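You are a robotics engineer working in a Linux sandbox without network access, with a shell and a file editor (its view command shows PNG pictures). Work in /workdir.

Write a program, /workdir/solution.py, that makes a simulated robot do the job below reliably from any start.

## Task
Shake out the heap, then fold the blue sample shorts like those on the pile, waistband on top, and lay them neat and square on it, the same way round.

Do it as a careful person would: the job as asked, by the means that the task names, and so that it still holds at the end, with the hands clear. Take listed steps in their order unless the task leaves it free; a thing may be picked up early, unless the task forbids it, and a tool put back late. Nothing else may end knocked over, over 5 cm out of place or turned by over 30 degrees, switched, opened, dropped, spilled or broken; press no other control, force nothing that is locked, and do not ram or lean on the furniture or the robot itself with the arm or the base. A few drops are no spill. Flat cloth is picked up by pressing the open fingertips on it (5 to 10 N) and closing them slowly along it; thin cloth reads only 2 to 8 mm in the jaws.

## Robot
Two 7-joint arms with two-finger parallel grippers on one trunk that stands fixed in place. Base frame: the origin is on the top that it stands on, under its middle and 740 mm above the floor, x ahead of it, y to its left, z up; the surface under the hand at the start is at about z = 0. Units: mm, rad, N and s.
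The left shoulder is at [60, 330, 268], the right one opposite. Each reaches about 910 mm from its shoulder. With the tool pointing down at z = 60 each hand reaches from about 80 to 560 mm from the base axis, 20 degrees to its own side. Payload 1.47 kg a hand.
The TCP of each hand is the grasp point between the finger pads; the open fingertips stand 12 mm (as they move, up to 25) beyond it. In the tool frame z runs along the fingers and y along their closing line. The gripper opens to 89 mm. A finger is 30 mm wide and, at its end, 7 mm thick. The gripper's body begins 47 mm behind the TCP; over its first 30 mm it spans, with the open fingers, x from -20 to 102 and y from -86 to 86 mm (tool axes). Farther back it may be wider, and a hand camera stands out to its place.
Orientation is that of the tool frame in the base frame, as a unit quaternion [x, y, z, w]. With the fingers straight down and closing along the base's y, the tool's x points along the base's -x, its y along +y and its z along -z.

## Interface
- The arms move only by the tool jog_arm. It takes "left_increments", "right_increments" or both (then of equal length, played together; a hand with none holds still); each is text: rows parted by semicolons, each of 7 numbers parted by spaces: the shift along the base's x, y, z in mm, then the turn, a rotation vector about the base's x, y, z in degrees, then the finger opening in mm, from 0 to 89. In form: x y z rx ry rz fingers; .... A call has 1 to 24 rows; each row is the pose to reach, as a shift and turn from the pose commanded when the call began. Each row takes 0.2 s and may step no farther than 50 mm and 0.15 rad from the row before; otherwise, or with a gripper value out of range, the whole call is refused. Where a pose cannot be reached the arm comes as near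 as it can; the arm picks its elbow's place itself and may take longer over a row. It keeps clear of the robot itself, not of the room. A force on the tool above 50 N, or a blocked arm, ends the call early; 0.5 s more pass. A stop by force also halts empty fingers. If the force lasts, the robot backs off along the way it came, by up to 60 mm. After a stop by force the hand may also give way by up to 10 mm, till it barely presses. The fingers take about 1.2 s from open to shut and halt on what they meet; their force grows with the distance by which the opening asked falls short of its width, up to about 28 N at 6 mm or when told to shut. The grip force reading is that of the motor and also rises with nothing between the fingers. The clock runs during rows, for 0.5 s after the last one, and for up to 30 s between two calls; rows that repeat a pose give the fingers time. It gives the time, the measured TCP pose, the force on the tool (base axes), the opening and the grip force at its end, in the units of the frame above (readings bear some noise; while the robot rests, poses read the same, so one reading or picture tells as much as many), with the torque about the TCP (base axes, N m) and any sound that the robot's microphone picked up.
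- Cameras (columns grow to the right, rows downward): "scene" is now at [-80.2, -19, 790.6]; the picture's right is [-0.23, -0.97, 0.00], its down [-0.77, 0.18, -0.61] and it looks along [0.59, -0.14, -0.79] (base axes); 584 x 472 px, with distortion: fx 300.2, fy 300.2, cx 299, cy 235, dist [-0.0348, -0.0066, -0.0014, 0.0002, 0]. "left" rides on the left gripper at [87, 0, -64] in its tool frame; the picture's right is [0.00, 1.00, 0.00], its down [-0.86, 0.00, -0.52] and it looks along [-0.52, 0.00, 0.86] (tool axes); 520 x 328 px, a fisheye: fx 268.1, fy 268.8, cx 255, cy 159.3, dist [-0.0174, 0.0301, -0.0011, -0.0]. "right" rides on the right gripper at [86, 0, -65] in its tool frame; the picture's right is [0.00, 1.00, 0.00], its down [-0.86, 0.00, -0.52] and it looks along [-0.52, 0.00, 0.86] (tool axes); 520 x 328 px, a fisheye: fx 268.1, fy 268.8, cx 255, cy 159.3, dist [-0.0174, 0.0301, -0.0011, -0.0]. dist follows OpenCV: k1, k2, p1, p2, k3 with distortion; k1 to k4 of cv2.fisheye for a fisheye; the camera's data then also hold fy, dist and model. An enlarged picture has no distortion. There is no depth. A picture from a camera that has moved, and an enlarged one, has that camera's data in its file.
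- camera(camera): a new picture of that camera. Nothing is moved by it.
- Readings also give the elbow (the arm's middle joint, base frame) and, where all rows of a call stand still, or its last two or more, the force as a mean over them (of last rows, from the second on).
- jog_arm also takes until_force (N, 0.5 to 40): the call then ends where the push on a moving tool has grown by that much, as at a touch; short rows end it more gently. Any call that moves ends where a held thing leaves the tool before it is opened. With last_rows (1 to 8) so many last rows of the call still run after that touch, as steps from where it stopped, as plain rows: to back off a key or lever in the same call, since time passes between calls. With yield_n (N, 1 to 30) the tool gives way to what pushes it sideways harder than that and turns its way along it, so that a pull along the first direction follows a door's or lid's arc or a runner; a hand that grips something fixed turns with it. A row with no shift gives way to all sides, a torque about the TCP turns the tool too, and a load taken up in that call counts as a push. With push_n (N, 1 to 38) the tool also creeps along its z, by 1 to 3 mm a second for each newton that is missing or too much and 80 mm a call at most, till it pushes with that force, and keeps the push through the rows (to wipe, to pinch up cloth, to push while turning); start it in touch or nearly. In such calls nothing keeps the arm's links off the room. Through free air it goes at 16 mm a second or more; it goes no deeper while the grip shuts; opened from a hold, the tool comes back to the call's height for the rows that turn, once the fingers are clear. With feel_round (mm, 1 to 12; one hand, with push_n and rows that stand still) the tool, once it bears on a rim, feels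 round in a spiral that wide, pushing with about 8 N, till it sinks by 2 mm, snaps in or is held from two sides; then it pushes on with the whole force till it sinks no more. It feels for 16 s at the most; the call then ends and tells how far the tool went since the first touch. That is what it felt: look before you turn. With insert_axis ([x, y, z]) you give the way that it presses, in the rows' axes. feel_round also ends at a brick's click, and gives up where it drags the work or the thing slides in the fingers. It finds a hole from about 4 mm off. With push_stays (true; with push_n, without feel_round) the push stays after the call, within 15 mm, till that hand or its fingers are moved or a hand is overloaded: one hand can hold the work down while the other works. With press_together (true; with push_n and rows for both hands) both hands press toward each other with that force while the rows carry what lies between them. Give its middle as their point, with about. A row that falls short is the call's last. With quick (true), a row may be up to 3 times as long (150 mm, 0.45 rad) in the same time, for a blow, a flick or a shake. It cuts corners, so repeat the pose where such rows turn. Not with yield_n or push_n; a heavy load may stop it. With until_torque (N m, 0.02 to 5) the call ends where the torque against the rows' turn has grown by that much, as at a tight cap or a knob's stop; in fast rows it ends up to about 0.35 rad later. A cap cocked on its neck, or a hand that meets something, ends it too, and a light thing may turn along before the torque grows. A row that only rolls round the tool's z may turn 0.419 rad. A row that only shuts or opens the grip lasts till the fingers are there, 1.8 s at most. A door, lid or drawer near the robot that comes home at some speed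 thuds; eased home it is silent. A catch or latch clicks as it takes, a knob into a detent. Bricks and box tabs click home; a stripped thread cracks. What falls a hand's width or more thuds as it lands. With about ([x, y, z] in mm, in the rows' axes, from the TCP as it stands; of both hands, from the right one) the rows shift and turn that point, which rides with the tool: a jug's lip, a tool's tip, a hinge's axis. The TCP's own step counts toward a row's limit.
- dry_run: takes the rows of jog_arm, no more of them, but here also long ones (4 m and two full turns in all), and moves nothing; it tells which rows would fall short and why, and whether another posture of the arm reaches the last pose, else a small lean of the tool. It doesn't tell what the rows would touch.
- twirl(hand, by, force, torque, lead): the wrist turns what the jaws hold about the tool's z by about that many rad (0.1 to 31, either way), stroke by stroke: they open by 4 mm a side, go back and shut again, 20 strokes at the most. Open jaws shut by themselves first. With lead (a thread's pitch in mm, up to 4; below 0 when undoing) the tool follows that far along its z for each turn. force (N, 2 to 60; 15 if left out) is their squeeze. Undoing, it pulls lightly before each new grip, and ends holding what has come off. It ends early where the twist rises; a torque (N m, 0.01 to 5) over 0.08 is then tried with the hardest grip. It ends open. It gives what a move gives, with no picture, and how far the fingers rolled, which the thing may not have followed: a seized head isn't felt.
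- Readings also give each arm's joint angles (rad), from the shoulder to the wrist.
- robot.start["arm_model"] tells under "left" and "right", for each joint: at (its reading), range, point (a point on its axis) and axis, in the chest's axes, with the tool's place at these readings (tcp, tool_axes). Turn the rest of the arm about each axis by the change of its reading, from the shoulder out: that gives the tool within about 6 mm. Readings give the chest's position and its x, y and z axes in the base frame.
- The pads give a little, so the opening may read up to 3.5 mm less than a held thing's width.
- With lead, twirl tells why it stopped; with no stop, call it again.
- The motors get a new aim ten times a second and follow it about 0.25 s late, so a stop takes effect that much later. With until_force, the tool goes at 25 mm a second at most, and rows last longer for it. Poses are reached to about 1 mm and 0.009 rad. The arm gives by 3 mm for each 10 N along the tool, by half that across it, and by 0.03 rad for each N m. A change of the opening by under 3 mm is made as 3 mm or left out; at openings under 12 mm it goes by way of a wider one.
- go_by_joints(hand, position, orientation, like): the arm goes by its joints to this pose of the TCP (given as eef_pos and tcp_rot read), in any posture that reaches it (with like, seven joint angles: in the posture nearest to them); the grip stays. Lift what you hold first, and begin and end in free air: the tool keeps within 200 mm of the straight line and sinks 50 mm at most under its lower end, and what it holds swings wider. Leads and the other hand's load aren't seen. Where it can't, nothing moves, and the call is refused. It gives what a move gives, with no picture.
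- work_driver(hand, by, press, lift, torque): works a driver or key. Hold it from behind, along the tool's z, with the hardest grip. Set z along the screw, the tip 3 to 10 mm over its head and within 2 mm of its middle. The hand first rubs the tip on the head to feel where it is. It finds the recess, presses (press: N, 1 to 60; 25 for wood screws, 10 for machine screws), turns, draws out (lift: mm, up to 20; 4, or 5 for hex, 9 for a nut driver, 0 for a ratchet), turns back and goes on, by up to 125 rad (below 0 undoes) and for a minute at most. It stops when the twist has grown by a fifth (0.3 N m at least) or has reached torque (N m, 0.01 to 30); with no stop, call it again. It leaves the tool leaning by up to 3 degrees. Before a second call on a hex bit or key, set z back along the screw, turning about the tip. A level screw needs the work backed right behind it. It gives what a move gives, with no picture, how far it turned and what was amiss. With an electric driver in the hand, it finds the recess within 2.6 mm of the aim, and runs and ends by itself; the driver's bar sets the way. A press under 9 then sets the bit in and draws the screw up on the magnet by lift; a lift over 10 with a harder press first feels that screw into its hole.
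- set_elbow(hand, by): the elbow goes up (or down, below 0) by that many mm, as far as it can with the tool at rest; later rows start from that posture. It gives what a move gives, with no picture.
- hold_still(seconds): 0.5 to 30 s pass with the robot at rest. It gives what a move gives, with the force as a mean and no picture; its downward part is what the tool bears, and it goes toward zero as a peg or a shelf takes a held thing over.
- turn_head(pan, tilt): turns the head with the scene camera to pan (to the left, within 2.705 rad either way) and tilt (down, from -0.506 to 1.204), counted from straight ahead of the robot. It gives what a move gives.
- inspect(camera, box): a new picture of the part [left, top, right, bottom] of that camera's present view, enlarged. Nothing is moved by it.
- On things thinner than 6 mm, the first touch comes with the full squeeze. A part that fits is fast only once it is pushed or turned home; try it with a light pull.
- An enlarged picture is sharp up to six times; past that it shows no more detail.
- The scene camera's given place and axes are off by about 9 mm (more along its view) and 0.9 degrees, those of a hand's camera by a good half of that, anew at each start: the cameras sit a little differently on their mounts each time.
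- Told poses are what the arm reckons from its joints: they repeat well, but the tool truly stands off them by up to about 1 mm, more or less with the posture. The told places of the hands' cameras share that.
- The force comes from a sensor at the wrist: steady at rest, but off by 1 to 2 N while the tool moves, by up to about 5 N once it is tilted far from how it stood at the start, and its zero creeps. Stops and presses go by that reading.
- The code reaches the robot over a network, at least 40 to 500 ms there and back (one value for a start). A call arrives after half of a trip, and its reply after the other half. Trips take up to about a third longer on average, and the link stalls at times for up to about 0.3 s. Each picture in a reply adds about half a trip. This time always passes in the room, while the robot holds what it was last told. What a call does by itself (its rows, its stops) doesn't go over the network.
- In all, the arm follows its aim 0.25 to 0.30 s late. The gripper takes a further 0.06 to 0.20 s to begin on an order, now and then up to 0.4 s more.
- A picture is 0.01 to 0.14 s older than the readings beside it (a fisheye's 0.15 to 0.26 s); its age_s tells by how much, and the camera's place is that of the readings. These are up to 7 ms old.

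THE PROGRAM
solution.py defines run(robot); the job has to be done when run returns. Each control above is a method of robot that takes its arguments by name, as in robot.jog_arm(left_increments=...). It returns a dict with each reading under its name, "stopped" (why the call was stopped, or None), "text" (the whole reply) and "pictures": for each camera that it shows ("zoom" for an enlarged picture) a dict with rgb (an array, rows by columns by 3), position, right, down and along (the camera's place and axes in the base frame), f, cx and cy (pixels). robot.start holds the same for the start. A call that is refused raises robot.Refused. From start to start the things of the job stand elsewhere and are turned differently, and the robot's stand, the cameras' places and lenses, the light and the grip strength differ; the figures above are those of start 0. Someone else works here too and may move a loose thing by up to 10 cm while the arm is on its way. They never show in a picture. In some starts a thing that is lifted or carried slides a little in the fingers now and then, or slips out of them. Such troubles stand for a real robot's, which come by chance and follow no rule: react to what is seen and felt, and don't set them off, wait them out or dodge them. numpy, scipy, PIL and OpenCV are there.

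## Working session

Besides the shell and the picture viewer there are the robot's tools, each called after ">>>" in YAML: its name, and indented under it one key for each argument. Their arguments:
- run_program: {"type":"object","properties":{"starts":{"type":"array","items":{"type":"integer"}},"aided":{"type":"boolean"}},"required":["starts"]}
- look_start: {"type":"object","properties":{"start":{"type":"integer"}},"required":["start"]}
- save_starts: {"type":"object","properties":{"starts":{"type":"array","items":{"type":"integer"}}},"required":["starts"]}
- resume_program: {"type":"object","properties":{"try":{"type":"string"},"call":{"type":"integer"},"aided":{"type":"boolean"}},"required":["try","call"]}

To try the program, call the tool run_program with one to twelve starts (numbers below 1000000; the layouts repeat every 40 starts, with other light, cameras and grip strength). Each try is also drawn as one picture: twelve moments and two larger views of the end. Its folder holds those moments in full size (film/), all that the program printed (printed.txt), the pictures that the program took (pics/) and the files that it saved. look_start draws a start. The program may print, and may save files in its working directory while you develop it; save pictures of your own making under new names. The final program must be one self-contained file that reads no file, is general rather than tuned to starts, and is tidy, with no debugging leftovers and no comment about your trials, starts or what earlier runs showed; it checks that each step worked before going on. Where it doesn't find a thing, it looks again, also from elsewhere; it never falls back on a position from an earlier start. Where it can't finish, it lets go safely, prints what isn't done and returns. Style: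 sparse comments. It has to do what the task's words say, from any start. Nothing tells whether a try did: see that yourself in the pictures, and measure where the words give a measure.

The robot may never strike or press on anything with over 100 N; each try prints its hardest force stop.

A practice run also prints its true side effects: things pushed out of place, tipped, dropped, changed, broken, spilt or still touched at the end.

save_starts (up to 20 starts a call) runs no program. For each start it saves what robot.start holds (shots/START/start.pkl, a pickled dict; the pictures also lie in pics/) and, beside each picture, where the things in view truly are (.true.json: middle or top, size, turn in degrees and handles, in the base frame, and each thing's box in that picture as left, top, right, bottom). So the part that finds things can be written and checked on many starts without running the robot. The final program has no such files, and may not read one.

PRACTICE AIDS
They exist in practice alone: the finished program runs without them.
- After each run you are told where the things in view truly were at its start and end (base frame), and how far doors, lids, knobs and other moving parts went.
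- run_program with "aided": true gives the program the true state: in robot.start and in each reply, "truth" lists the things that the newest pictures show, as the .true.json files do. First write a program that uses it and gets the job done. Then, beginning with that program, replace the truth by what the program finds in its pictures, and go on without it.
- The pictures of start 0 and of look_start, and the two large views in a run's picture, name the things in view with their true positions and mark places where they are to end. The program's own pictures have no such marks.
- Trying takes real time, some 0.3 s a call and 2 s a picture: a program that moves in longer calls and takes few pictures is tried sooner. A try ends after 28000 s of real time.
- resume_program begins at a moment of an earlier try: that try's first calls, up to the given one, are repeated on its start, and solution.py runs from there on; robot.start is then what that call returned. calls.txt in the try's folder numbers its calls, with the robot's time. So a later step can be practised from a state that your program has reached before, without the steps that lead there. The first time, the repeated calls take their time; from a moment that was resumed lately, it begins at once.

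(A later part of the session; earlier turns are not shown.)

```bash
cd /workdir && cat src/a_geom.py src/dev.py src/b_vision.py
```

```text
"""Shake out the blue shorts, fold them like those on the pile and lay them on it."""
import time
from contextlib import suppress
from itertools import permutations, takewhile

import cv2
import numpy as np
from scipy.ndimage import map_coordinates, maximum_filter1d, minimum_filter1d
from scipy.optimize import least_squares, minimize
from scipy.spatial.transform import Rotation as Rot

HANDS = ('left', 'right')
SIDES = (('left', 1), ('right', -1))
SIDE = dict(SIDES)
OTHER = {'left': 'right', 'right': 'left'}
SHOULDER = {'left': np.array([60., 330., 268.]), 'right': np.array([60., -330., 268.])}
UP = np.array([0., 0., 1.])


class Retry(Exception):
    """A step did not work; the garment has to be taken up again."""


class Missed(Retry):
    """A pinch came up empty; the garment still lies as it did."""


class Stuck(Exception):
    """The job cannot be finished."""


def unit(v):
    v = np.asarray(v, float)
    return v / (np.linalg.norm(v, axis=-1, keepdims=True) + 1e-9)


def at(p, z):
    return np.array([p[0], p[1], z], float)


def gap(p, q):
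    return float(np.hypot(p[0] - q[0], p[1] - q[1]))


def heading(v):
    return float(np.degrees(np.arctan2(v[1], v[0])))


def way(degrees):
    return np.array([np.cos(np.radians(degrees)), np.sin(np.radians(degrees)), 0.])


def wrap(angle, period=360):
    return (angle + period / 2) % period - period / 2


def bearing(hand, p):
    return heading(at(p, 0) - SHOULDER[hand])


class Frame:
    """A level frame on the table."""

    def __init__(self, origin, yaw):
        self.origin, self.yaw = at(origin, 0), float(yaw)
        self.x, self.y = way(yaw), way(yaw + 90)

    def point(self, x, y, z=0.):
        return self.origin + x * self.x + y * self.y + z * UP

    def world(self, xy, z=0.):
        return self.origin + np.asarray(xy, float) @ np.array([self.x, self.y]) + z * UP

    def local(self, p):
        return (np.asarray(p, float)[..., :2] - self.origin[:2]) @ np.array([self.x[:2], self.y[:2]]).T


import time as _time
np.set_printoptions(precision=0, suppress=True, linewidth=250)
_T0 = _time.time()
_N = [0]
_TRUTH = [None]
def log(*a):
    with open('log.txt', 'a') as f: print(*a, file=f)
def log_truth(r):
    for t in r.get('truth', []):
        if 'blue' in t['name']:
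            _TRUTH[0] = t
            log('   truth', 'open', t.get('lies_open'), 'top', t.get('top_z'), 'corners', np.array(t['own_corners']).astype(int).tolist(), 'neck', t.get('neck'))
def log_jog(a, goals):
    r = a.last
    for h, (p, q, w) in goals.items():
        f, l = a.stance(h)
        log(h[0], 't%.1f' % r['clock'], p, 'err', a.position(h) - p, 'face', round(f), l[:2], 'F', a.force(h), 'w', a.width(h), 'g', r[h + '_grip_force'],
            'q', ' '.join('%.1f' % v for v in r[h + '_joint angles']), 'el%d' % (a.table.local(r[h + '_elbow'])[1] - a.table.wall) if a.table else '', '%ds' % (_time.time() - _T0))
    ex = [l for l in r['text'].split('\n') if not l.startswith(('left_', 'right_', 'chest', 'head', 'clock', 'left joints', 'right joints', 'stops so', 'hardest', 'truth'))]
    if ex: log('   ', str(ex)[:300])
def held(arms):
    t = arms.last.get('truth') or []
    t = [x for x in t if 'blue' in x['name']] or [_TRUTH[0]]
    if not t[0]: return '??'
    c = np.array(t[0]['own_corners']); out = ''
    for h in HANDS:
        d = np.linalg.norm(c - arms.position(h), axis=1)
        out += 'HHWW'[np.argmin(d)] if d.min() < 60 else '-'
    return out
def to_map(shape, p):
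    S = shape.surface[::2, ::2]; d = np.linalg.norm(project(shape.cam, S) - project(shape.cam, np.array(p, float)), axis=-1)
    return MAP_XY[::2, ::2].reshape(-1, 2)[np.argmin(d)]
def snap_shape(shape, name, marks=(), arms=None, lines=()):
    hang = np.ptp(shape.surface[..., 2]) > 200
    S = cv2.resize(shape.surface.astype(np.float32), None, fx=2, fy=2)
    im = sample(shape.cam, shape.cam['rgb'], S)[..., ::-1]
    im = np.clip(im * 150 / max(60, np.percentile(im[im > 0], 80)), 0, 255).astype(np.uint8).copy()
    px = lambda p: (int(p[1] - MAP_LOW[1]), int(p[0] - MAP_LOW[0]))
    for p, b in zip(shape.edge, shape.band): cv2.circle(im, px(p), 2 if b else 0, (0, 255, 0) if b else (255, 255, 255), -1)
    for p in shape.waist: cv2.circle(im, px(p), 1, (0, 160, 0), -1)
    for p in marks: cv2.circle(im, px(p), 7, (0, 255, 255), 2)
    for l in lines: cv2.polylines(im, [np.array([px(p) for p in l])], True, (255, 255, 0), 1)
    t = _TRUTH[0]; text = name + ' area %.2f' % (shape.share)
    if t:
        for i, p in enumerate(t['own_corners']): cv2.circle(im, px(to_map(shape, p)), 5, (0, 0, 255) if i < 2 else (255, 0, 255), -1)
        text += ' x ' + ' '.join('%d' % ((np.array(p) - shape.surface[0, 0]) @ unit(np.cross(shape.surface[0, 0] - shape.surface[9, 0], shape.surface[0, 0] - shape.surface[0, 9]))) for p in t['own_corners']) if hang else ' open %.2f top %d' % (t['lies_open'], t['top_z'])
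    im = (im[60:860, 300:1100][:, ::-1] if hang else im[200:1000, 200:1000][::-1, ::-1]).copy()
    cv2.putText(im, text, (5, 75), 0, 1.2, (0, 255, 255), 3)
    if arms: cv2.putText(im, 'span %d %s w %.1f %.1f' % (arms.span(), held(arms), arms.width('left'), arms.width('right')), (5, 120), 0, 1.2, (0, 255, 255), 3)
    _N[0] += 1
    cv2.imwrite('v%02d_%s.jpg' % (_N[0], name), im)
    import pickle
    enc = lambda c: {**c, 'rgb': cv2.imencode('.png', c['rgb'])[1]}
    pickle.dump({'cam': enc(shape.cam), 'tiles': [enc(c) for c in shape.tiles], 'truth': t, 'surface': shape.surface[::4, ::4].astype(np.float32), 'mask': np.packbits(shape.mask)}, open('v%02d_%s.pkl' % (_N[0], name), 'wb'))

def save_job(job):
    import pickle
    pickle.dump({'fix': job.eye.fix, 'tint': job.eye.tint, 'told': job.eye.told, 'cam': job.cam0}, open('job.pkl', 'wb'))
def restore(robot, folder, fix=None):
    import pickle, json, glob, os
    job = Job(robot); job.arms.last = robot.hold_still(seconds=0.5); eye = job.eye = Eye.__new__(Eye); eye.robot = robot
    folder = '/workdir/runs/' + folder
    if fix is None:
        d = pickle.load(open(folder + '/job.pkl', 'rb')); eye.fix, eye.tint, eye.told, cam = d['fix'], d['tint'], d['told'], d['cam']
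    else:
        def load(p):
            c = {k: (np.array(v) if isinstance(v, list) else v) for k, v in json.load(open(p[:-4] + '.json')).items()}; c['rgb'] = cv2.imread(p)[:, :, ::-1]; return c
        fs = sorted(glob.glob(folder + '/pics/*scene.png')); eye.told = load(fs[1]); eye.tint = table_colour(eye.told)
        eye.fix = np.array([*np.radians(np.array(fix[:3]) / 10), *fix[3:]]); cam = remounted(load(fs[2]), eye.fix)
    eye.whole = lambda: cam; job.survey(); del eye.whole
    job.arms.opening = {h: 0 if job.arms.width(h) < 15 else job.arms.width(h) for h in HANDS}
    return job
def photo(job, name, points=None, margin=40):
    cam = job.eye.close_up(np.array(points), margin) if points is not None else job.eye.whole()
    _N[0] += 1
    cv2.imwrite('v%02d_%s.jpg' % (_N[0], name), cam['rgb'][..., ::-1])
_CALLS = [0]; _LIMIT = [330]; _STOP = []; _V = [0]
class Counted:
    def __init__(self, robot): self._r = robot
    def __getattr__(self, name):
        v = getattr(self._r, name)
        if name in ('start', 'Refused'): return v
        def call(**k):
            _CALLS[0] += 1
            return v(**k)
        return call


def snap_packet(job, shape, name='end'):
    if shape is None: return
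    pile = job.pile; g = np.stack(np.mgrid[-190:190:0.6, -190:190:0.6], -1)[::-1, ::-1].transpose(1, 0, 2)
    S = pile.world(g, 53); im = sample(shape.cam, shape.cam['rgb'], S)[::-1, :, ::-1]
    im = np.clip(im * 170 / np.percentile(im, 85), 0, 255).astype(np.uint8).copy()
    px = lambda q: (int((190 - q[0]) / 0.6), int((190 + q[1]) / 0.6))
    cv2.polylines(im, [np.array([px(q) for q in FOLDED])], True, (255, 255, 0), 1)
    for q in pile.local(shape.edge): cv2.circle(im, px(q), 0, (255, 255, 255), -1)
    for q in pile.local(shape.waist)[::3]: cv2.circle(im, px(q), 1, (0, 200, 0), -1)
    xy = pile.local(shape.cells); t = _TRUTH[0]; text = 'box %s %s' % (xy.min(0), xy.max(0))
    log('end', text)
    if t:
        for q in pile.local(t['corners']): cv2.circle(im, px(q), 4, (0, 255, 255), -1)
        for i, q in enumerate(pile.local(t['own_corners'])): cv2.circle(im, px(q), 4, (0, 0, 255) if i < 2 else (255, 0, 255), -1)
        text += ' top %d' % t['top_z']
        f = lambda k: np.round(np.column_stack([pile.local(t[k]), np.array(t[k])[:, 2]])).astype(int).tolist()
        log('end true corners', f('corners'), 'own', f('own_corners'), 'neck', pile.local(t['neck']), 'top', t['top_z'], 'open', t['lies_open'])
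    cv2.putText(im, text, (5, 50), 0, 0.8, (0, 255, 255), 2)
    _N[0] += 1
    cv2.imwrite('v%02d_%s.jpg' % (_N[0], name), im)
    import pickle
    enc = lambda c: {**c, 'rgb': cv2.imencode('.png', c['rgb'])[1]}
    pickle.dump({'cam': enc(shape.cam), 'tiles': [enc(c) for c in shape.tiles], 'truth': t, 'surface': shape.surface[::4, ::4].astype(np.float32), 'mask': np.packbits(shape.mask), 'pile': (pile.origin, pile.yaw)}, open('v%02d_%s.pkl' % (_N[0], name), 'wb'))
def hand_photo(job, hand, name):
    r = job.robot.camera(camera=hand); _N[0] += 1
    cv2.imwrite('v%02d_%s.jpg' % (_N[0], name), r['pictures'][hand]['rgb'][..., ::-1])
def snap_half(job, frame, name='half', shape=None):
    shape = shape or job.lying()
    frame, misfit = fit_outline(shape.mask, HALF, frames_over(shape.mask, HALF, frame.yaw + np.arange(-30, 31, 5)))
    g = np.stack(np.mgrid[-50:450:0.9, -60:320:0.9], -1)
    im = sample(shape.cam, shape.cam['rgb'], frame.world(g, 10))[::-1, ::-1, ::-1]
    im = np.clip(im * 170 / np.percentile(im, 85), 0, 255).astype(np.uint8).copy()
    px = lambda q: (int((320 - q[1]) / 0.9), int((450 - q[0]) / 0.9))
    cv2.polylines(im, [np.array([px(q) for q in HALF])], True, (255, 255, 0), 1)
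    t = _TRUTH[0]; text = 'fit %.1f' % misfit
    if t:
        for i, q in enumerate(frame.local(t['own_corners'])): cv2.circle(im, px(q), 4, (0, 0, 255) if i < 2 else (255, 0, 255), -1)
        text += ' top %d' % t['top_z']
        log('half', text, np.round(np.column_stack([frame.local(t['own_corners']), np.array(t['own_corners'])[:, 2]])).astype(int).tolist())
    cv2.putText(im, text, (5, 45), 0, 0.8, (0, 255, 255), 2)
    _N[0] += 1
    cv2.imwrite('v%02d_%s.jpg' % (_N[0], name), im)
    import pickle
    enc = lambda c: {**c, 'rgb': cv2.imencode('.png', c['rgb'])[1]}
    pickle.dump({'cam': enc(shape.cam), 'tiles': [enc(c) for c in shape.tiles], 'truth': t, 'surface': shape.surface[::4, ::4].astype(np.float32), 'mask': np.packbits(shape.mask), 'frame': (frame.origin, frame.yaw)}, open('v%02d_%s.pkl' % (_N[0], name), 'wb'))
    return shape, frame

def snap_hang(job):
    arms = job.arms; hands = arms.shut()
    if len(hands) == 2: place = arms.middle()
    else:
        p = arms.position(hands[0]); place = Frame(p, heading(p - job.eye.told['position']))
    depth, y = np.mgrid[-80:620:1., 350:-350:-1.][..., None]
    surface = place.origin + y * place.y + (arms.position(hands[0])[2] - depth) * UP
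    cam = job.eye.close_up(surface[::20, ::20].reshape(-1, 3))
    im = sample(cam, cam['rgb'], surface)[..., ::-1]
    im = np.pad(np.clip(im * 150 / max(60, np.percentile(im[im > 0], 60)), 0, 255).astype(np.uint8), ((40, 60), (50, 50), (0, 0)))
    t = _TRUTH[0]; text = held(arms) + (' %d' % arms.span() if len(hands) == 2 else '')
    if t:
        d = arms.position(hands[0])[2] - np.array(t['own_corners'])[:, 2]; text += ' ' + ' '.join('%d' % v for v in d)
    log('HANG', text)
    cv2.putText(im, text, (55, 85), 0, 1.2, (0, 255, 255), 3)
    _N[0] += 1
    cv2.imwrite('v%02d_hang.jpg' % _N[0], im)

_VIEWS = []
def save_views(job, holder, tip):
    import pickle
    enc = lambda c: {**c, 'rgb': cv2.imencode('.jpg', c['rgb'], [1, 96])[1]}
    _N[0] += 1; top = job.arms.position(holder); views = _VIEWS[:]; _VIEWS.clear()
    pickle.dump({'views': [(enc(c), t) for c, t, s in views], 'sights': [s for c, t, s in views], 'top': top, 'holder': holder, 'tip': tip, 'tint': job.eye.tint, 'hand_tints': job.eye.hand_tints}, open('v%02d_tip.pkl' % _N[0], 'wb'))
    if tip is None or not _TRUTH[0]: return log('TIP', tip)
    cs = [np.array(t['own_corners']) for _, t, s in views if t][-8:]
    if not cs: return
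    c = np.mean(cs, 0); k = np.argmin(c[:, 2])
    log('TIP', holder, 'views', len(views), 'L', round(top[2] - tip[2]), 'est-true', 'HHWW'[k], tip - c[k], 'off', (c[k] - top)[:2], 'second', 'HHWW'[np.argsort(c[:, 2])[1]], c[np.argsort(c[:, 2])[1]] - c[k], 'swing', np.ptp(np.array(cs)[:, k], axis=0))


# ---------------------------------------------------------------- seeing

CELL, FINE = 2.0, 0.8
AXES = ('right', 'down', 'along')
GAZES = ((-0.3, 0.98), (-0.65, 0.95), (0.25, 0.98))
MAP_LOW = np.array([-200., -700.])
MAP_XY = np.stack(np.mgrid[:560, :650], -1) * CELL + MAP_LOW


def project(cam, points):
    d = np.asarray(points, float) - cam['position']
    x, y, z = (d @ cam[axis] for axis in AXES)
    k = cam.get('dist')
    if cam.get('model') == 'fisheye':
        r = np.hypot(x, y) + 1e-9
        t = np.arctan2(r, z)
        bent = t * np.polyval([*k[3::-1], 1], t * t) / r
        a, b, seen = x * bent, y * bent, t < 1.3
    else:
        a, b = x / np.maximum(z, 1), y / np.maximum(z, 1)
        r2 = a * a + b * b
        seen = (z > 1) & (r2 < 3)
        if k is not None:
            g = 1 + r2 * (k[0] + r2 * (k[1] + r2 * k[4]))
            a, b = (a * g + 2 * k[2] * a * b + k[3] * (r2 + 2 * a * a),
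                    b * g + 2 * k[3] * a * b + k[2] * (r2 + 2 * b * b))
    uv = np.stack([cam['f'] * a + cam['cx'], cam.get('fy', cam['f']) * b + cam['cy']], -1)
    return np.where(seen[..., None], uv, -1e4)


def sample(cam, image, points, outside=0.):
    """The image's values at a 2-d array of points in space."""
    uv = project(cam, points).astype(np.float32)
    return cv2.remap(image.astype(np.float32), uv[..., 0], uv[..., 1], cv2.INTER_LINEAR,
                     borderValue=(outside,) * 4)


def from_above(cam, mask, z):
    return sample(cam, mask, np.dstack([MAP_XY, np.full(MAP_XY.shape[:2], z)])) > 0.5


def remounted(cam, fix):
    """The camera turned by fix[:3] (rad) and shifted by fix[3:]."""
    turn = Rot.from_rotvec(fix[:3])
    axes = {axis: turn.apply(np.array(cam[axis], float)) for axis in AXES}
    return {**cam, **axes, 'position': cam['position'] + fix[3:]}


def chroma(cam):
    rgb = cv2.GaussianBlur(cam['rgb'].astype(np.float32), (0, 0), 1.0) + 3
    return np.log(rgb[..., [0, 2]] / rgb[..., [1]])


def table_colour(cam):
    near = np.stack(np.mgrid[-50:400:5, -250:200:5, 0:1], -1)[:, :, 0]
    values = sample(cam, chroma(cam), near, np.nan).reshape(-1, 2)
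    values = values[np.isfinite(values).all(1) & (values.sum(1) < -0.08) & (values[:, 0] < 0.03)]
    return np.median(values, 0)


def colours(cam, tint):
    """Masks of blue cloth, bare table and red cloth, told by their hue relative to the table's."""
    red, blue = np.moveaxis(chroma(cam) - tint, -1, 0)
    cool = red < 0.06
< truncated lines 308-379 >
... box = [(x, side * y, z) for x in (-15 - grow, 15 + grow) for z in (back, 12 + grow)
                   for y in (width / 2 - grow, width / 2 + 7 + grow)]
            uv = project(cam, position + rotation.apply(box))
            cv2.fillConvexPoly(image, cv2.convexHull((uv * 16).astype(np.int32)), 1, shift=4)
        return image > 0

    inside = fingers(-8, 0)
    around = fingers(0, 4) & ~fingers(-30, 0)
    if not inside.any() or not around.any():
        return None
    kernel = (around / around.sum() - inside / inside.sum()).astype(np.float32)
    rows, cols = np.nonzero(kernel)
    top, left = rows.min(), cols.min()
    grey = cv2.GaussianBlur(cam['rgb'].max(-1).astype(np.float32), (0, 0), 1)
    light = np.clip(grey / np.percentile(grey, 2), 1.5, 3)
    score = cv2.matchTemplate(light, kernel[top:rows.max() + 1, left:cols.max() + 1], cv2.TM_CCORR)
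    row, col = np.unravel_index(np.argmax(score), score.shape)
    return np.array([col - left, row - top], float) if score[row, col] > 0.6 else None


def mount_error(sightings):
    """The turn and shift of the head camera that best explain where known points were seen."""
    def misfit(fix):
        errors = [(project(remounted(cam, fix), p) - uv) * np.linalg.norm(p - cam['position']) / cam['f']
                  for cam, p, uv in sightings]
        return np.concatenate([*errors, fix[:3] / 0.016, fix[3:] / 9])

    fix = np.zeros(6)
    for loss in ('soft_l1', 'cauchy'):
        fix = least_squares(misfit, fix, loss=loss, f_scale=2, x_scale=[0.01] * 3 + [10] * 3).x
    return fix


class Table(Frame):
    """Origin at the far right corner, x along the far edge, y toward the wall behind."""

    def __init__(self, top):
        edge = outline(top)

        def fit(yaw):
            xy = Frame((0, 0), yaw).local(edge)
            low = np.percentile(xy, 3, axis=0)
            return (np.abs(xy - low) < 3).sum(), yaw, low

        _, yaw, low = max(map(fit, np.arange(60, 165, 0.5)), key=lambda found: found[0])
        super().__init__(Frame((0, 0), yaw).world(low), yaw)
        self.wall = self.local(edge)[:, 1].max()


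# Outline of folded shorts seen from above: x toward the side seams, y toward the waistband.
FOLDED = np.array([(-124, -109), (97, -109), (113, -82), (124, 46), (108, 48), (108, 57), (41, 59),
                   (28, 81), (28, 113), (-127, 113)], float)

# Outlines of the shorts halved and open: x from the waistband down the legs, y from the centre seam.
HALF = np.array([(0, 0), (0, 150), (222, 219), (375, 255), (400, 55), (240, 0)], float)
WHOLE = np.vstack([HALF[1:], HALF[-2:0:-1] * [1, -1]])
OPEN_AREA = 147000.


def along_polygon(corners, step=6):
    ends = np.roll(corners, -1, 0)
    return np.concatenate([np.linspace(a, b, max(1, int(gap(a, b) / step)), endpoint=False)
                           for a, b in zip(corners, ends)])


def fit_outline(mask, corners, frames, hidden=None):
    """The frame, near the best of those given, in which the mask matches the polygon, and the misfit in mm."""
    depth = np.minimum(np.abs(depth_map(mask)), 25)
    if hidden is not None:
        depth[depth_map(hidden) > -8] = 6
    edge = along_polygon(corners)

    def misfit(pose):
        return float(lookup(depth, Frame(pose[:2], pose[2]).world(edge)).mean())

    pose = min((np.array([*f.origin[:2], f.yaw]) for f in frames), key=misfit)
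    best = minimize(misfit, pose, method='Nelder-Mead',
                    options={'initial_simplex': np.vstack([pose, pose + np.diag([8, 8, 4])])})
    return Frame(best.x[:2], best.x[2]), best.fun


def frames_over(mask, corners, yaws):
    """Frames that put the polygon's middle on that of the mask."""
    middle, own = MAP_XY[mask].mean(0), MAP_XY[polygon_mask(corners)].mean(0)
    return [Frame(middle - Frame((0, 0), yaw).world(own)[:2], yaw) for yaw in yaws]


class Stitches:
    """The cloth's surface at FINE mm a pixel, for finding the thin dark lines of its seams."""

    def __init__(self, tiles, surface, mask):
        low, high = np.argwhere(mask).min(0), np.argwhere(mask).max(0) + 1

        def refined(image):
            part = image[low[0]:high[0], low[1]:high[1]].astype(np.float32)
            return cv2.resize(part, None, fx=CELL / FINE, fy=CELL / FINE)

        points, self.inside = refined(surface), refined(depth_map(mask) > 3)
        self.corner = MAP_LOW + low * CELL - (CELL - FINE) / 2
        self.grey, best = np.zeros((2, *self.inside.shape), np.float32)
        for cam in tiles:
            grey = np.log(cam['rgb'].sum(-1, dtype=np.float32) + 10)
            value = sample(cam, grey - cv2.GaussianBlur(grey, (0, 0), 12), points)
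            uv = project(cam, points)
            border = np.minimum(uv, grey.shape[::-1] - uv).min(-1)
            self.grey, best = np.where(border > best, value, self.grey), np.maximum(border, best)

    def lines(self, frame, low, size):
        """Over a rectangle of the frame: how dark the lines along its y are, and how steep the shading across them."""
        offset = (frame.point(*low)[:2] - self.corner) / FINE
        warp = np.column_stack([frame.y[:2], frame.x[:2], offset])[::-1]
        grey, inside = (cv2.warpAffine(image, warp, (int(size[1] / FINE), int(size[0] / FINE)),
                                       flags=cv2.INTER_LINEAR | cv2.WARP_INVERSE_MAP)
                        for image in (self.grey, self.inside))
        grey = cv2.GaussianBlur(grey, (0, 0), sigmaX=6 / FINE, sigmaY=1)
        before, after = np.roll(grey, 3, 0), np.roll(grey, -3, 0)
        return np.clip(np.minimum(before, after) - grey, 0, 0.05) * inside, np.abs(after - before)

    def waistband(self):
        """Points of the waistband's edge, told by a single seam beside a double one, and their outward ways."""
        size = np.hypot(*self.grey.shape) * FINE
        middle = self.corner + np.array(self.grey.shape) * FINE / 2
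        points, outward = [], []
        for yaw in range(0, 180, 10):
            frame = Frame(middle, yaw)
            dip, slope = (image[:, ::5] for image in self.lines(frame, (-size / 2,) * 2, (size,) * 2))
            wide = maximum_filter1d(dip, 3, axis=0)
            for scale in np.outer((1, -1), (0.72, 0.86, 1, 1.15)).ravel():
                second, between, single, behind = (round(mm * scale / FINE) for mm in (6, 13.5, 21, -11))
                seams = np.minimum.reduce([dip / 1.5, np.roll(wide, second, 0), 1.3 * np.roll(wide, single, 0)])
                clutter = (0.15 * np.maximum(np.roll(slope, between, 0), np.roll(slope, behind, 0))
                           + 0.5 * np.roll(wide, between, 0))
                found = np.argwhere(seams - clutter > 0.008) * [FINE, 5 * FINE] - size / 2
                points.append(frame.world(found - [34 * scale, 0])[:, :2])
                outward.append(np.tile(-np.sign(scale) * frame.x[:2], (len(found), 1)))
        return np.vstack(points), np.vstack(outward)

    def centre_seam(self, frame):
        """The frame shifted along its y and turned so that its x runs on the centre seam, or None."""
        best = (0.012, None)
        for turn in range(-16, 17, 2):
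            across = Frame(frame.origin, frame.yaw + turn + 90)
            dip = self.lines(across, (-50, -145), (100, 100))[0]
            dip = np.median([part.mean(1) for part in np.array_split(dip, 4, axis=1)], 0)
            if dip.max() > best[0]:
                best = dip.max(), Frame(across.point(np.argmax(dip) * FINE - 50, 0), frame.yaw + turn)
        log('seam', round(best[0], 4), best[1] and frame.local(best[1].origin))  # DEV
        return best[1]


class Shape:
    """The blue cloth on a surface, which is given as the point in space for each map cell."""

    def __init__(self, mask, surface, tiles):
        self.mask, self.cells, self.edge = mask, MAP_XY[mask], outline(mask)
        self.share = len(self.cells) * CELL ** 2 / OPEN_AREA
        round_ = disc(36).astype(np.float32)
        kernels = (round_, *(round_ * (np.indices(round_.shape) - len(round_) // 2)))
        fill, *pull = (lookup(cv2.filter2D(mask.astype(np.float32), -1, (k / round_.sum()).astype(np.float32)),
                              self.edge) for k in kernels)
        self.fill, self.inward = fill, unit(np.column_stack(pull))
        self.corners = np.nonzero((fill == minimum_filter1d(fill, 31, mode='wrap')) & (fill < 0.43))[0]
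        self.stitches = Stitches(tiles, surface, mask)
        self.waist, outward = self.stitches.waistband()
        near = [np.linalg.norm(self.edge[:, None] - self.waist - gape * outward, axis=-1) < 17 for gape in (0, 16)]
        self.band = ((near[0] | near[1]) & (self.inward @ outward.T < -0.3)).sum(1) >= 7
        self.surface, self.tiles = surface, tiles  # DEV

    def corner(self, near, reach=45):
        """The sharpest place on the outline within reach of a point."""
        distance = np.linalg.norm(self.edge - near[:2], axis=1)
        if distance.min() > reach:
            raise Retry('a corner is not where it should be')
        return self.edge[np.argmin(self.fill + distance / 1000 + (distance > reach))]

    def crossing(self, frame, y):
        """The least x at which the cloth lies on a line of the frame."""
        xs = np.arange(-60., 100.)
        return xs[np.argmax(lookup(self.mask, frame.world(np.column_stack([xs, np.full(len(xs), y)]))) > 0.5)]

    def waistband(self, expected):
        """The two corners, anticlockwise, between which the outline is the waistband, or None.

        Less evidence will do on that part of the outline where it is expected."""
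        count, best = len(self.edge), (0, None)
        for ends in map(list, permutations(self.corners, 2)):
            stretch = (ends[0] + np.arange((ends[1] - ends[0]) % count)) % count
            length, banded, dull = gap(*self.edge[ends]), self.band[stretch].mean(), self.fill[ends]
            bulge = Frame(self.edge[ends[0]], heading(np.diff(self.edge[ends], axis=0)[0])).local(self.edge[stretch])[:, 1]
            likely = expected[ends].all() and banded > 0.12 and np.ptp(bulge) < 75
            sure = banded > 0.6 and dull.max() < 0.385 and np.ptp(bulge) < 45
            if 215 < length < 330 and len(stretch) * CELL < 1.25 * length and (likely or sure):
                score = len(stretch) * banded + 200 * (0.86 - dull.sum()) - 0.4 * max(0, length - 295)
                best = max(best, (score, ends), key=lambda found: found[0])
        return best[1] and self.edge[best[1]]

    def inner_hems(self, frame, joint=None):
        """The inner hem corners of the left and the right leg; twice the same point if the legs meet at the joint."""
        x, y = frame.local(self.edge).T
        notch = np.nonzero((x > 170) & (np.abs(y) < 60))[0]
        if not len(notch):
            raise Retry('the legs do not lie flat')
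        crotch = notch[np.argmin(x[notch])]
        walks = ((crotch + side * np.arange(100)) % len(x) for side in (1, -1))
        hems = np.array([walk[np.argmax(x[walk] - side * y[walk])] for walk, side in zip(walks, (1, -1))])
        if self.fill[crotch] > 0.57 and x[hems].min() - x[crotch] > 30:
            return self.edge[hems]
        if joint is None:
            raise Retry('one leg lies over the other')
        hem = notch[np.argmin(np.abs(y[notch] - frame.local(joint)[1]))]
        return self.edge[[hem, hem]]


class Eye:
    """The head camera, corrected by where it sees the robot's own fingers."""

    def __init__(self, robot):
        self.robot, self.fix, self.sightings, self.told = robot, np.zeros(6), [], None
        self.turn(*GAZES[0])
        self.tint = table_colour(self.told)

    def turn(self, pan, tilt):
        self.robot.turn_head(pan=pan, tilt=tilt)
        before, self.told = self.told, self.robot.camera(camera='scene')['pictures']['scene']
        if before:
            old, new = (np.array([cam[axis] for axis in AXES]) for cam in (before, self.told))
            self.fix = (self.fix.reshape(2, 3) @ old.T @ new).ravel()

    def whole(self):
        return remounted(self.robot.camera(camera='scene')['pictures']['scene'], self.fix)

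    def close_up(self, points, margin=0):
        uv = project(remounted(self.told, self.fix), points)
        size = np.array(self.told['rgb'].shape[1::-1]) - 1
        low = np.clip(uv.min(0) - margin, 0, size - 40)
        high = np.clip(uv.max(0) + margin, low + 40, size)
        reply = self.robot.inspect(camera='scene', box=[int(v) for v in (*low, *high)])
        log_truth(reply)  # DEV
        return remounted(reply['pictures']['zoom'], self.fix)

    def tiles(self, points, zoom=4.5):
        """Close-ups that between them show the points."""
        cam = remounted(self.told, self.fix)
        uv = project(cam, points)
        low, size = uv.min(0), np.ptp(uv, axis=0) + 1
        counts = np.ceil(size * zoom / cam['rgb'].shape[1::-1])
        tile = ((uv - low) / size * counts).astype(int)
        return [self.close_up(points[(tile == t).all(1)], 5) for t in np.unique(tile, axis=0)]

    def shape(self, surface, allowed, thickness=0):
        """The blue cloth within the allowed part of the map, or None."""
        cam = self.close_up(surface[::10, ::10][allowed[::10, ::10]])
        blue = colours(cam, self.tint)[0]
        for lift in {-thickness / 2, thickness / 2}:
            allowed = allowed & (sample(cam, blue, surface + lift * UP) > 0.5)
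        mask = largest(allowed)
        if mask.sum() * CELL ** 2 < 0.06 * OPEN_AREA:
            return None
        Shape.cam = cam  # DEV
        return Shape(mask, surface, self.tiles(surface[mask][::20]))

    def sight_fingers(self, position, rotation, width):
        across, down = self.told['right'], self.told['down']
        cam = self.close_up([position - 110 * across - 90 * down, position + 110 * across + 90 * down])
        offset = finger_offset(cam, position, rotation, width)
        if offset is not None:
            tips = position + rotation.apply([0, 0, 6])
            self.sightings.append((cam, tips, project(cam, tips) + offset))

    def calibrate(self):
        self.fix = mount_error(self.sightings)
        self.hand_tints = {hand: table_colour(self.from_hand(hand)) for hand in HANDS}

    def from_hand(self, hand):
        reply = self.robot.camera(camera=hand)
        log_truth(reply)  # DEV
        return reply['pictures'][hand]

    def sight_tip(self, hand, top):
        """The place of a hand's camera, and the middle of the swing of the hanging tip that it sees, or None."""
        sights = []
        for _ in range(4):
            cam = self.from_hand(hand)
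            sights.append(lowest_sight(cam, self.hand_tints[hand], top))
            _VIEWS.append((cam, _TRUTH[0], sights[-1]))  # DEV
            if sights[-1] is None:
                return cam['position'], None
            if abs(sights[0][2] - cam['position'][2]) > 22:
                break
            time.sleep(0.08)
        return cam['position'], (np.min(sights, 0) + np.max(sights, 0) + np.mean(sights, 0)) / 3
```

```bash
cd /workdir && cat src/c_motion.py src/d_room.py
```

```text
# ---------------------------------------------------------------- moving

UPPER_ARM, FOREARM, TOOL, WRIST_OFFSET = 297.7, 351.2, 247., 76.
WRIST_RANGE = (215., 615.)
WALL_CLEARANCE = 142.
EXTRA_LEANS = np.arange(-60, 61, 1.5)
PARKED = {'left': np.array([450., 420., 380.]), 'right': np.array([640., -440., 380.])}
OPEN = 89
MAX_TWIST = 160
# Balls (x, y, z in the tool frame, radius) that fill the gripper, its camera and the wrist.
HAND_BALLS = np.array([(0, 45, -70, 34), (0, -45, -70, 34), (85, 0, -80, 30), (75, 0, -125, 40), (0, 0, -150, 50),
                       (0, 0, -235, 50)], float)


def tool_rotation(face, lean):
    """Fingers down with the hand camera toward face, then tipped by the level vector lean (degrees)."""
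    upright = Rot.from_matrix(np.column_stack([way(face), way(face - 90), -UP]))
    return Rot.from_rotvec(np.cross(lean, UP), degrees=True) * upright


def easy_face(hand, p, ridge):
    """Of the two faces that pinch up a ridge with this heading, the one that twists the wrist less."""
    return bearing(hand, p) + wrap(ridge - bearing(hand, p), 180)


def line_faces(holds):
    """Faces for the first of these two-handed holds, along the hands' line, that suit all of them."""
    lines = np.array([heading(hold['left'] - hold['right']) for hold in holds])

    def twist(hand, flip):
        angles = np.unwrap(lines + flip - [bearing(hand, hold[hand]) for hold in holds], period=360)
        return np.abs(angles - angles[0] + wrap(angles[0])).max()

    flips = [(0, 0), (180, 180), (0, 180)] + [(180, 0)] * (gap(*holds[0].values()) > 260)
    best = min(flips, key=lambda pair: max(map(twist, HANDS, pair)))
    log('twists', [round(twist(h, f)) for h, f in zip(HANDS, best)])  # DEV
    return {hand: lines[0] + flip for hand, flip in zip(HANDS, best)}


def level(x, span, z):
    return {hand: (x, side * span / 2, z) for hand, side in SIDES}


def lean_apart(points, extra=0):
    """For two hands close together: the leans that keep their wrists apart."""
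    line = at(points['right'] - points['left'], 0)
    return {hand: side * unit(line) * (extra + max(0, 250 - np.linalg.norm(line)) / 6) for hand, side in SIDES}


def from_side(hand, p, opening=OPEN):
    """The waypoint for a hand that reaches in from its own side, with its camera underneath."""
    return p, 90 * SIDE[hand], 70 * way(-90 * SIDE[hand]), opening


def arm_shape(hand, p, leans):
    """The wrist as seen from the shoulder and the place of the raised elbow, for each lean."""
    tilt = np.radians(np.linalg.norm(leans, axis=-1, keepdims=True))
    pointing = np.sin(tilt) * unit(leans) - np.cos(tilt) * UP
    flange = p - TOOL * pointing - SHOULDER[hand]
    wrist = flange - WRIST_OFFSET * unit(np.cross(pointing, np.cross(UP, flange)))
    length = np.linalg.norm(wrist, axis=-1, keepdims=True)
    bend = np.clip((UPPER_ARM ** 2 + length ** 2 - FOREARM ** 2) / (2 * UPPER_ARM * length), -1, 1)
    rise = np.arcsin(wrist[..., 2:] / length) + np.arccos(bend)
    elbow = np.cos(rise) * unit(wrist * [1, 1, 0]) + np.sin(rise) * UP
    return wrist, SHOULDER[hand] + UPPER_ARM * elbow


def arms_apart(poses):
    """The free distance between the two arms at {hand: (position, face, lean)}."""
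    balls = []
    for hand, (p, face, lean) in poses.items():
        wrist, elbow = arm_shape(hand, p, lean)
        balls.append(np.vstack([p + tool_rotation(face, lean).apply(HAND_BALLS[:, :3]),
                                np.linspace(SHOULDER[hand] + wrist, elbow, 5)]))
    radii = np.append(HAND_BALLS[:, 3], [50] * 5)
    return (np.linalg.norm(balls[0][:, None] - balls[1], axis=-1) - radii[:, None] - radii).min()


class Arms:
    """Both hands, moved through waypoints (position, face, lean, opening); None keeps a value."""

    def __init__(self, robot):
        self.robot, self.last, self.table = robot, robot.start, None
        self.opening = {hand: OPEN for hand in HANDS}

    def position(self, hand):
        return np.array(self.last[hand + '_eef_pos'], float)

    def rotation(self, hand):
        return Rot.from_quat(self.last[hand + '_tcp_rot'])

    def force(self, hand):
        return np.array(self.last[hand + '_contact_force'], float)

    def width(self, hand):
        return self.last[hand + '_width']

    def stance(self, hand):
        x, _, z = self.rotation(hand).as_matrix().T
        lean = unit(at(z, 0)) * np.degrees(np.arccos(np.clip(-z[2], -1, 1)))
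        return heading(Rot.from_rotvec(np.cross(UP, lean), degrees=True).apply(x)), lean

    def leans(self, hand, p, lean=0., along=None):
        """Leans round the wished one, and by how many mm each overstretches the arm or nears the wall."""
        p = np.asarray(p, float)[..., None, :]
        out = unit((p - SHOULDER[hand]) * [1, 1, 0])
        leans = lean + EXTRA_LEANS[:, None] * (out if along is None else way(along))
        wrist, elbow = arm_shape(hand, p, leans)
        length = np.linalg.norm(wrist, axis=-1)
        excess = (np.abs(length - np.clip(length, *WRIST_RANGE)) + np.maximum(0, 130 - (wrist * out).sum(-1))
                  + np.maximum(0, WALL_CLEARANCE - self.clearance(elbow)) / 2)
        most = np.maximum(55 + np.maximum(0, p[..., 2] - 600) / 8, np.linalg.norm(lean))
        return leans, excess + np.maximum(0, np.linalg.norm(leans, axis=-1) - most) * 10

    def clearance(self, elbow):
        return self.table.wall - self.table.local(elbow)[..., 1] if self.table else np.inf

    def fit_lean(self, hand, p, lean=0., along=None):
        leans, excess = self.leans(hand, p, lean, along)
        return leans[np.argmin(excess + 0.2 * np.abs(EXTRA_LEANS))]

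    def strain(self, hand, p, lean=0.):
        """The lean in degrees that places need, with a surcharge next to the robot's own parts."""
        parts = ((SHOULDER[hand], 190 - p[..., 2] / 15), (SHOULDER[OTHER[hand]], 280), (np.zeros(3), 190))
        near = sum(np.maximum(0, room - np.linalg.norm((p - part)[..., :2], axis=-1)) for part, room in parts)
        near += np.maximum(0, 160 - p[..., 0])
        return near + np.min(6 * self.leans(hand, p, lean)[1] + np.abs(EXTRA_LEANS), axis=-1)

    def jog(self, paths, **options):
        """Plays rows (position, rotation, opening); False if the arms did not get through them."""
        for first in range(0, len(next(iter(paths.values()))), 24):
            rows = {}
            for hand, path in paths.items():
                origin, back = self.position(hand), self.rotation(hand).inv()
                part = path[first:first + 24]
                rows[hand + '_increments'] = ';'.join(
                    ' '.join(f'{v:.2f}' for v in (*(p - origin), *(q * back).as_rotvec(degrees=True), w))
                    for p, q, w in part)
                self.opening[hand] = part[-1][2]
            self.last = self.robot.jog_arm(**rows, **options)
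            log_jog(self, {h: path[first:first + 24][-1] for h, path in paths.items()})  # DEV
            if self.last['stopped'] or 'out of reach' in self.last['text']:
                return False
        return True

    def move(self, routes, step=45, hold=0, **options):
        """Moves the hands together through their waypoints, by step mm a row; False if the way is not free."""
        quick = step > 48
        poses = {h: (self.position(h), *self.stance(h)) for h in HANDS}
        nearest = min(0, arms_apart(poses) - 5)
        now = {h: (self.position(h), *self.stance(h), self.opening[h]) for h in routes}
        paths = {h: [(now[h][0], self.rotation(h), now[h][3])] for h in routes}
        least = {h: min(WALL_CLEARANCE - 24, self.clearance(arm_shape(h, now[h][0], now[h][2])[1]) - 5) for h in routes}
        for leg in zip(*routes.values()):
            goal = {}
            for h, waypoint in zip(routes, leg):
                p, face, lean, w = (old if new is None else new for old, new in zip(now[h], waypoint))
                out = bearing(h, now[h][0])
                now[h] = (now[h][0], out + wrap(now[h][1] - out), *now[h][2:])
                out += wrap(bearing(h, p) - out)
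                goal[h] = (np.array(p, float), out + wrap(face - out), self.fit_lean(h, p, lean), w)
            count = 1 + int(max(max(np.linalg.norm(goal[h][0] - now[h][0]) / step, abs(goal[h][1] - now[h][1]) / 44)
                                for h in routes) - 0.01)
            for t in np.arange(1, count + 1) / count:
                steps = {}
                for h in routes:
                    p, face, lean = (a + (b - a) * t for a, b in zip(now[h][:3], goal[h][:3]))
                    lean = self.fit_lean(h, p, lean)
                    if self.clearance(arm_shape(h, p, lean)[1]) < least[h]:
                        log('BLOCKED wall', h, p)  # DEV
                        return False
                    poses[h] = p, face, lean
                    turned = tool_rotation(face, lean)
                    steps[h] = p - paths[h][-1][0], (turned * paths[h][-1][1].inv()).as_rotvec()
                if arms_apart(poses) < nearest:
                    log('BLOCKED arms', round(arms_apart(poses)), poses)  # DEV
                    return False
                parts = 1 + int(max(np.linalg.norm(turn) for _, turn in steps.values()) / (0.4 if quick else 0.135))
                for h, (shift, turn) in steps.items():
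                    p, q, _ = paths[h][-1]
                    paths[h] += [(p + shift * u, Rot.from_rotvec(turn * u) * q, goal[h][3])
                                 for u in np.arange(1, parts + 1) / parts]
            now = goal
        if quick:
            options['quick'] = True
        return self.jog({h: path[1:] + path[-1:] * hold for h, path in paths.items()}, **options)

    def unwind(self, hand, p):
        """Goes by the joints to an upright pose with the elbow on top and the wrist mid-range."""
        out = bearing(hand, p)
        swing = np.radians(out) * (1 if hand == 'right' else -1)
        self.last = self.robot.go_by_joints(
            hand=hand, position=[float(v) for v in p], like=[swing, 0, 0, 1.7, 0, 1.2, 0],
            orientation=[float(v) for v in tool_rotation(out, np.zeros(3)).as_quat()])

    def park(self, hands=HANDS):
        def go(movers):
            return self.move({h: [(at(self.position(h), max(190, self.position(h)[2])), None, None, None),
                                  (PARKED[h], bearing(h, PARKED[h]), 0, OPEN)] for h in movers}, step=120, hold=1)

        if not go(hands):
            for hand in hands * 2:
                go([hand])
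        for hand in hands:
            if abs(self.last[hand + '_joint angles'][2]) > 0.7 and self.position(hand)[2] > 150:
                self.unwind(hand, PARKED[hand])

    def span(self):
        return gap(self.position('left'), self.position('right'))

    def across(self, place, stations, leans=None, step=45, hold=0):
        """Carries with both hands through stations {hand: (x, y, z)}, the grips turning with their line."""
        def polar(left, right, near):
            return np.array([*(left + right) / 2, gap(left, right), near + wrap(heading(left - right) - near),
                             left[2] - right[2]])

        first = last = polar(*map(self.position, HANDS), 0)
        routes = {hand: [] for hand in HANDS}
        for station, lean in zip(stations, leans or [0] * len(stations)):
            goal = polar(*(place.point(*station[hand]) for hand in HANDS), last[4])
            parts = 1 + int(max(abs(goal[4] - last[4]) / 25, np.linalg.norm((goal - last)[:3]) / (3 * step)))
            for *middle, span, line, rise in np.linspace(last, goal, parts + 1)[1:]:
                points = {hand: middle + side * (span * way(line) + rise * UP) / 2 for hand, side in SIDES}
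                faces = {}
                for hand, p in points.items():
                    before, after = bearing(hand, self.position(hand)), bearing(hand, p)
                    twist = wrap(self.stance(hand)[0] - before) + line - first[4] - wrap(after - before)
                    faces[hand] = after + np.clip(twist, -MAX_TWIST, MAX_TWIST)
                for hand, pose in self.side_by_side(points, faces, lean).items():
                    routes[hand].append((*pose, 0))
            last = goal
        self.carry(routes, step=step, hold=hold)

    def side_by_side(self, points, faces, lean):
        """Poses for both hands, leaning apart as far as they have to."""
        for extra in range(0, 33, 4):
            poses = {h: (p, faces[h], self.fit_lean(h, p, lean + lean_apart(points, extra)[h])) for h, p in points.items()}
            if arms_apart(poses) > 14:
                break
        return poses

    def come_down(self, spots):
        """Brings each hand's fingertips just over its spot (position, face, opening)."""
        routes, apart = {}, lean_apart({hand: spots.get(hand, [self.position(hand)])[0] for hand in HANDS})
        for hand, (p, face, opening) in spots.items():
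            lean = self.fit_lean(hand, p + 30 * UP, (len(spots) - 1) * (apart[hand] @ way(face)) * way(face), face)
            routes[hand] = [(p + z * UP, face, lean, opening) for z in (150, 70, 30 if opening else 38)]
        if not (self.move({hand: route[:2] for hand, route in routes.items()}, step=100, hold=1)
                and self.move({hand: route[2:] for hand, route in routes.items()}, step=20)):
            raise Missed('a hand did not get to the cloth')

    def pinch(self, spots):
        """Presses the open fingertips on the cloth and closes them slowly along it."""
        self.come_down(spots)
        widest = max(self.opening[hand] for hand in spots)
        widths = [widest] * 3 + list(np.arange(widest, 15, -7)) + [0] * 2
        self.press({hand: np.minimum(widths, self.opening[hand]) for hand in spots})
        loose = [hand for hand in spots if self.holds(hand) and self.last[hand + '_grip_force'] < 15]
        if loose:
            self.press({hand: [self.width(hand) + 3.2, 0, 0] for hand in loose})
        if not all(map(self.holds, spots)):
            raise Missed('a pinch came up empty')

    def press(self, openings):
        self.jog({h: [(self.position(h), self.rotation(h), w) for w in widths] for h, widths in openings.items()}, push_n=8.5)

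    def slide(self, hand, p, face, shift):
        """Presses the shut fingers on the cloth and draws it over the table."""
        self.come_down({hand: (p, face, 0)})
        steps = [0] * 4 + list(np.linspace(0, 1, 2 + int(np.linalg.norm(shift) / 12))) + [1]
        self.jog({hand: [(self.position(hand) + t * shift, self.rotation(hand), 0) for t in steps]}, push_n=5)
        self.park([hand])

    def holds(self, hand):
        return self.opening[hand] == 0 and self.width(hand) > 1

    def check_hold(self):
        if not all(map(self.holds, self.shut())):
            raise Retry('the cloth slipped out of the fingers')

    def carry(self, routes, **options):
        done = self.move(routes, **options)
        self.check_hold()
        if not done and 'until_force' not in options:
            raise Retry('the hands did not get where they should')

    def shut(self):
        return [hand for hand in HANDS if self.opening[hand] == 0]

    def lift(self, z, step=45):
        self.carry({hand: [(at(self.position(hand), z), None, None, 0)] for hand in self.shut()}, step=step)

    def middle(self):
        """The frame under the two hands, with its y toward the left one."""
        left, right = map(self.position, HANDS)
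        return Frame((left + right) / 2, heading(left - right) - 90)

    def set_opening(self, hand, opening):
        self.jog({hand: [(self.position(hand), self.rotation(hand), opening)]})

    def shake(self, sway=45, ease=0):
        """Shakes up and down and to and fro; the hands pump toward each other and end closer by ease."""
        place = self.middle()
        swings = [(-sway, 0.6, -80), (sway, 0.15, 0)] * 2 + [(0, 0.6, -80), (0, 0.5, 0)]
        self.move({h: [(self.position(h) + place.point(x, -SIDE[h] * y * ease, z) - place.origin, None, None, 0)
                       for x, y, z in swings] for h in self.shut()}, step=145, hold=2)
        self.check_hold()

    def widen(self, extra, **options):
        shift = extra / 2 * self.middle().y
        self.carry({h: [(self.position(h) + side * shift, None, None, 0)] for h, side in SIDES}, step=10, **options)

    def stretch(self, span):
        """Draws the hands apart to the span, or till the cloth is taut."""
        if span > self.span() + 10:
            self.widen(span - self.span(), until_force=5)
            if self.last['stopped']:
                self.widen(-7)

    def let_go(self, hands, drift=0):
        self.jog({h: [(self.position(h) + t * drift, self.rotation(h), 50) for t in (0, 0.3, 0.65, 1)[:1 + 3 * np.any(drift)]]
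                  for h in hands})
        self.park(hands)


# ---------------------------------------------------------------- choosing places

PILE_TOP = 38.
LOW = 33            # height of the hands when they put cloth down
BOARD = np.array([(-140, -130), (140, -130), (140, 130), (-140, 130)], float)


def crowding(left, right):
    """A cost for how near the two forearms come, seen from above, with the hands at these places."""
    back, higher = np.array([0, 70, 140, 210, 300, 390]), np.array([0, 0, 0, 0, 30, 30])
    arms = [p[..., None, :] + back[:, None] * unit(SHOULDER[hand][:2] - p)[..., None, :]
            for hand, p in zip(HANDS, (left, right))]
    distance = np.linalg.norm(arms[0][..., None, :] - arms[1][..., None, :, :], axis=-1)
    least = (distance + higher + higher[:, None]).min((-1, -2))
    return np.maximum(0, 175 - least) ** 2 / 30 + np.maximum(0, 130 - least) ** 2


def crowding_parked(hand, points):
    places = {hand: points, OTHER[hand]: PARKED[OTHER[hand]][:2]}
    return crowding(places['left'], places['right'])


def scatter(corners):
    """Points spread evenly over a polygon."""
    return MAP_XY[::18, ::18][polygon_mask(corners)[::18, ::18]]


class Room:
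    """Where on the table there is space, and how hard each hand has to lean to get there."""
    STEP = 40

    def __init__(self, arms, bare, pile):
        self.arms, self.efforts = arms, {}
        xy = arms.table.local(MAP_XY)
        top = (xy > 0).all(-1) & (xy[..., 1] < arms.table.wall)
        self.top = depth_map(top)
        self.view = (self.top > -40) & (MAP_XY[..., 0] > 30) & (np.abs(MAP_XY[..., 1] + 60) < 500)
        self.bare = depth_map(top & self.view & bare & ~polygon_mask(pile.world(BOARD)))
        self.pile = depth_map(polygon_mask(pile.world(FOLDED)))
        self.even = np.maximum(self.bare, self.pile - 10)
        self.ground = PILE_TOP * np.clip(1 + self.pile / 45, 0, 1)

    def effort(self, hand, z, points):
        z = 50 * round(z / 50)
        if (hand, z) not in self.efforts:
            stride = int(self.STEP / CELL)
            grid = MAP_XY[::stride, ::stride]
            self.efforts[hand, z] = self.arms.strain(hand, np.dstack([grid, np.full(grid.shape[:2], z)]))
        return lookup(self.efforts[hand, z], points, self.STEP)

    def on_ground(self, xy, z=0.):
        return at(xy, lookup(self.ground, at(xy, 0)) + z)

    def raised(self, place, station):
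        """The station, higher by the pile's height where a hand is near the pile."""
        return {hand: (x, y, z + PILE_TOP * np.clip(lookup(self.pile, place.point(x, y)) / 30 + 3.3, 0, 1))
                for hand, (x, y, z) in station.items()}

    def off_edges(self, spots, ways):
        """The spots, moved along their ways to where the ground is even, and how far they moved."""
        shift = 12 * np.argmin([self.edge_cost(spots + 12 * k * ways, 30) + 8 * k for k in range(5)], 0)
        return spots + shift[:, None] * ways, shift

    def edge_cost(self, points, margin):
        return np.maximum(0, margin - lookup(self.even, points)) ** 2 / 15 + 15 * (lookup(self.pile, points) > 0)

    def pinch_cost(self, hand, points, margin=30):
        return self.edge_cost(points, margin) + self.effort(hand, 0, points) ** 2 / 15

    def lone_cost(self, hand, points):
        return self.pinch_cost(hand, points) + crowding_parked(hand, points)

    def pair_cost(self, left, right, margin=30):
        return self.pinch_cost('left', left, margin) + self.pinch_cost('right', right, margin) + crowding(left, right)

    def cost(self, origins, yaw, cloth=(), pairs=(), grips=(), holds=(), under=(), bare=(), beyond=()):
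        def spots(xy):
            return origins + Frame((0, 0), yaw).world(xy[:2])[:2]

        total = np.zeros(origins.shape[:-1])
        if len(cloth):
            points = np.array([spots(xy) for xy in cloth])
            overhang = np.clip(0.5 - lookup(self.top, points) / 50, 0, 1).mean(0)
            total += (60 * overhang) ** 2 + (400 * np.maximum(0, overhang - 0.08)) ** 2
            total += 160 * (lookup(self.bare, points) < 0).mean(0)
        for xy in under:
            total += np.maximum(0, 180 - lookup(self.top, spots(xy))) / 3 + 10 * (lookup(self.bare, spots(xy)) < 100)
        for xy in bare:
            total += np.clip(25 - lookup(self.bare, spots(xy)), 0, 70) ** 2 / 30
        for xy in beyond:
            total += np.maximum(0, lookup(self.top, spots(xy))) ** 2 / 10
        for pair in pairs:
            a, b = map(spots, pair)
            wish = np.minimum(self.pair_cost(a, b, 55), self.pair_cost(b, a, 55))
            total += np.minimum(wish, 12 * np.sqrt(wish))
        if len(grips):
            total += self.pair_cost(*map(spots, grips), 45)
        for station in holds:
            if len(station) == 2:
                total += crowding(*(spots(station[hand]) for hand in HANDS))
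            for hand, (*xy, z) in station.items():
                effort = self.effort(hand, z, spots(xy))
                if len(station) == 1:
                    total += crowding_parked(hand, spots(xy))
                if z <= LOW:
                    total += np.maximum(0, 20 - lookup(self.top, spots(xy))) ** 2 / 5
                total += effort ** 2 / 100 + np.maximum(0, effort - 40) ** 2 / 3
        return total

    def arrange(self, options, near=None):
        """Picks among (tag, yaw, surcharge, needs) the cheapest, and its frame.

        needs lists, in that frame: points of lying cloth; points to be pinched next, by either hand (pairs) or by
        left and right (grips); stations {hand: (x, y, z)} on the way (holds); and points that should be well
        inside the table (under), on its bare top (bare) or off it (beyond)."""
        origins = np.stack(np.mgrid[130:800:15, -500:150:15], -1).astype(float)
        best = (np.inf,)
        for tag, yaw, surcharge, needs in options:
            total = self.cost(origins, yaw, **needs) + surcharge
            if near:
                total += np.linalg.norm(origins - near, axis=-1) / 20
            if total.min() < best[0]:
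                best = total.min(), tag, Frame(origins.reshape(-1, 2)[np.argmin(total)], yaw)
        log('arrange', round(best[0]), str(best[1])[:3], best[2].origin, best[2].yaw)  # DEV
        return best[1:]
```

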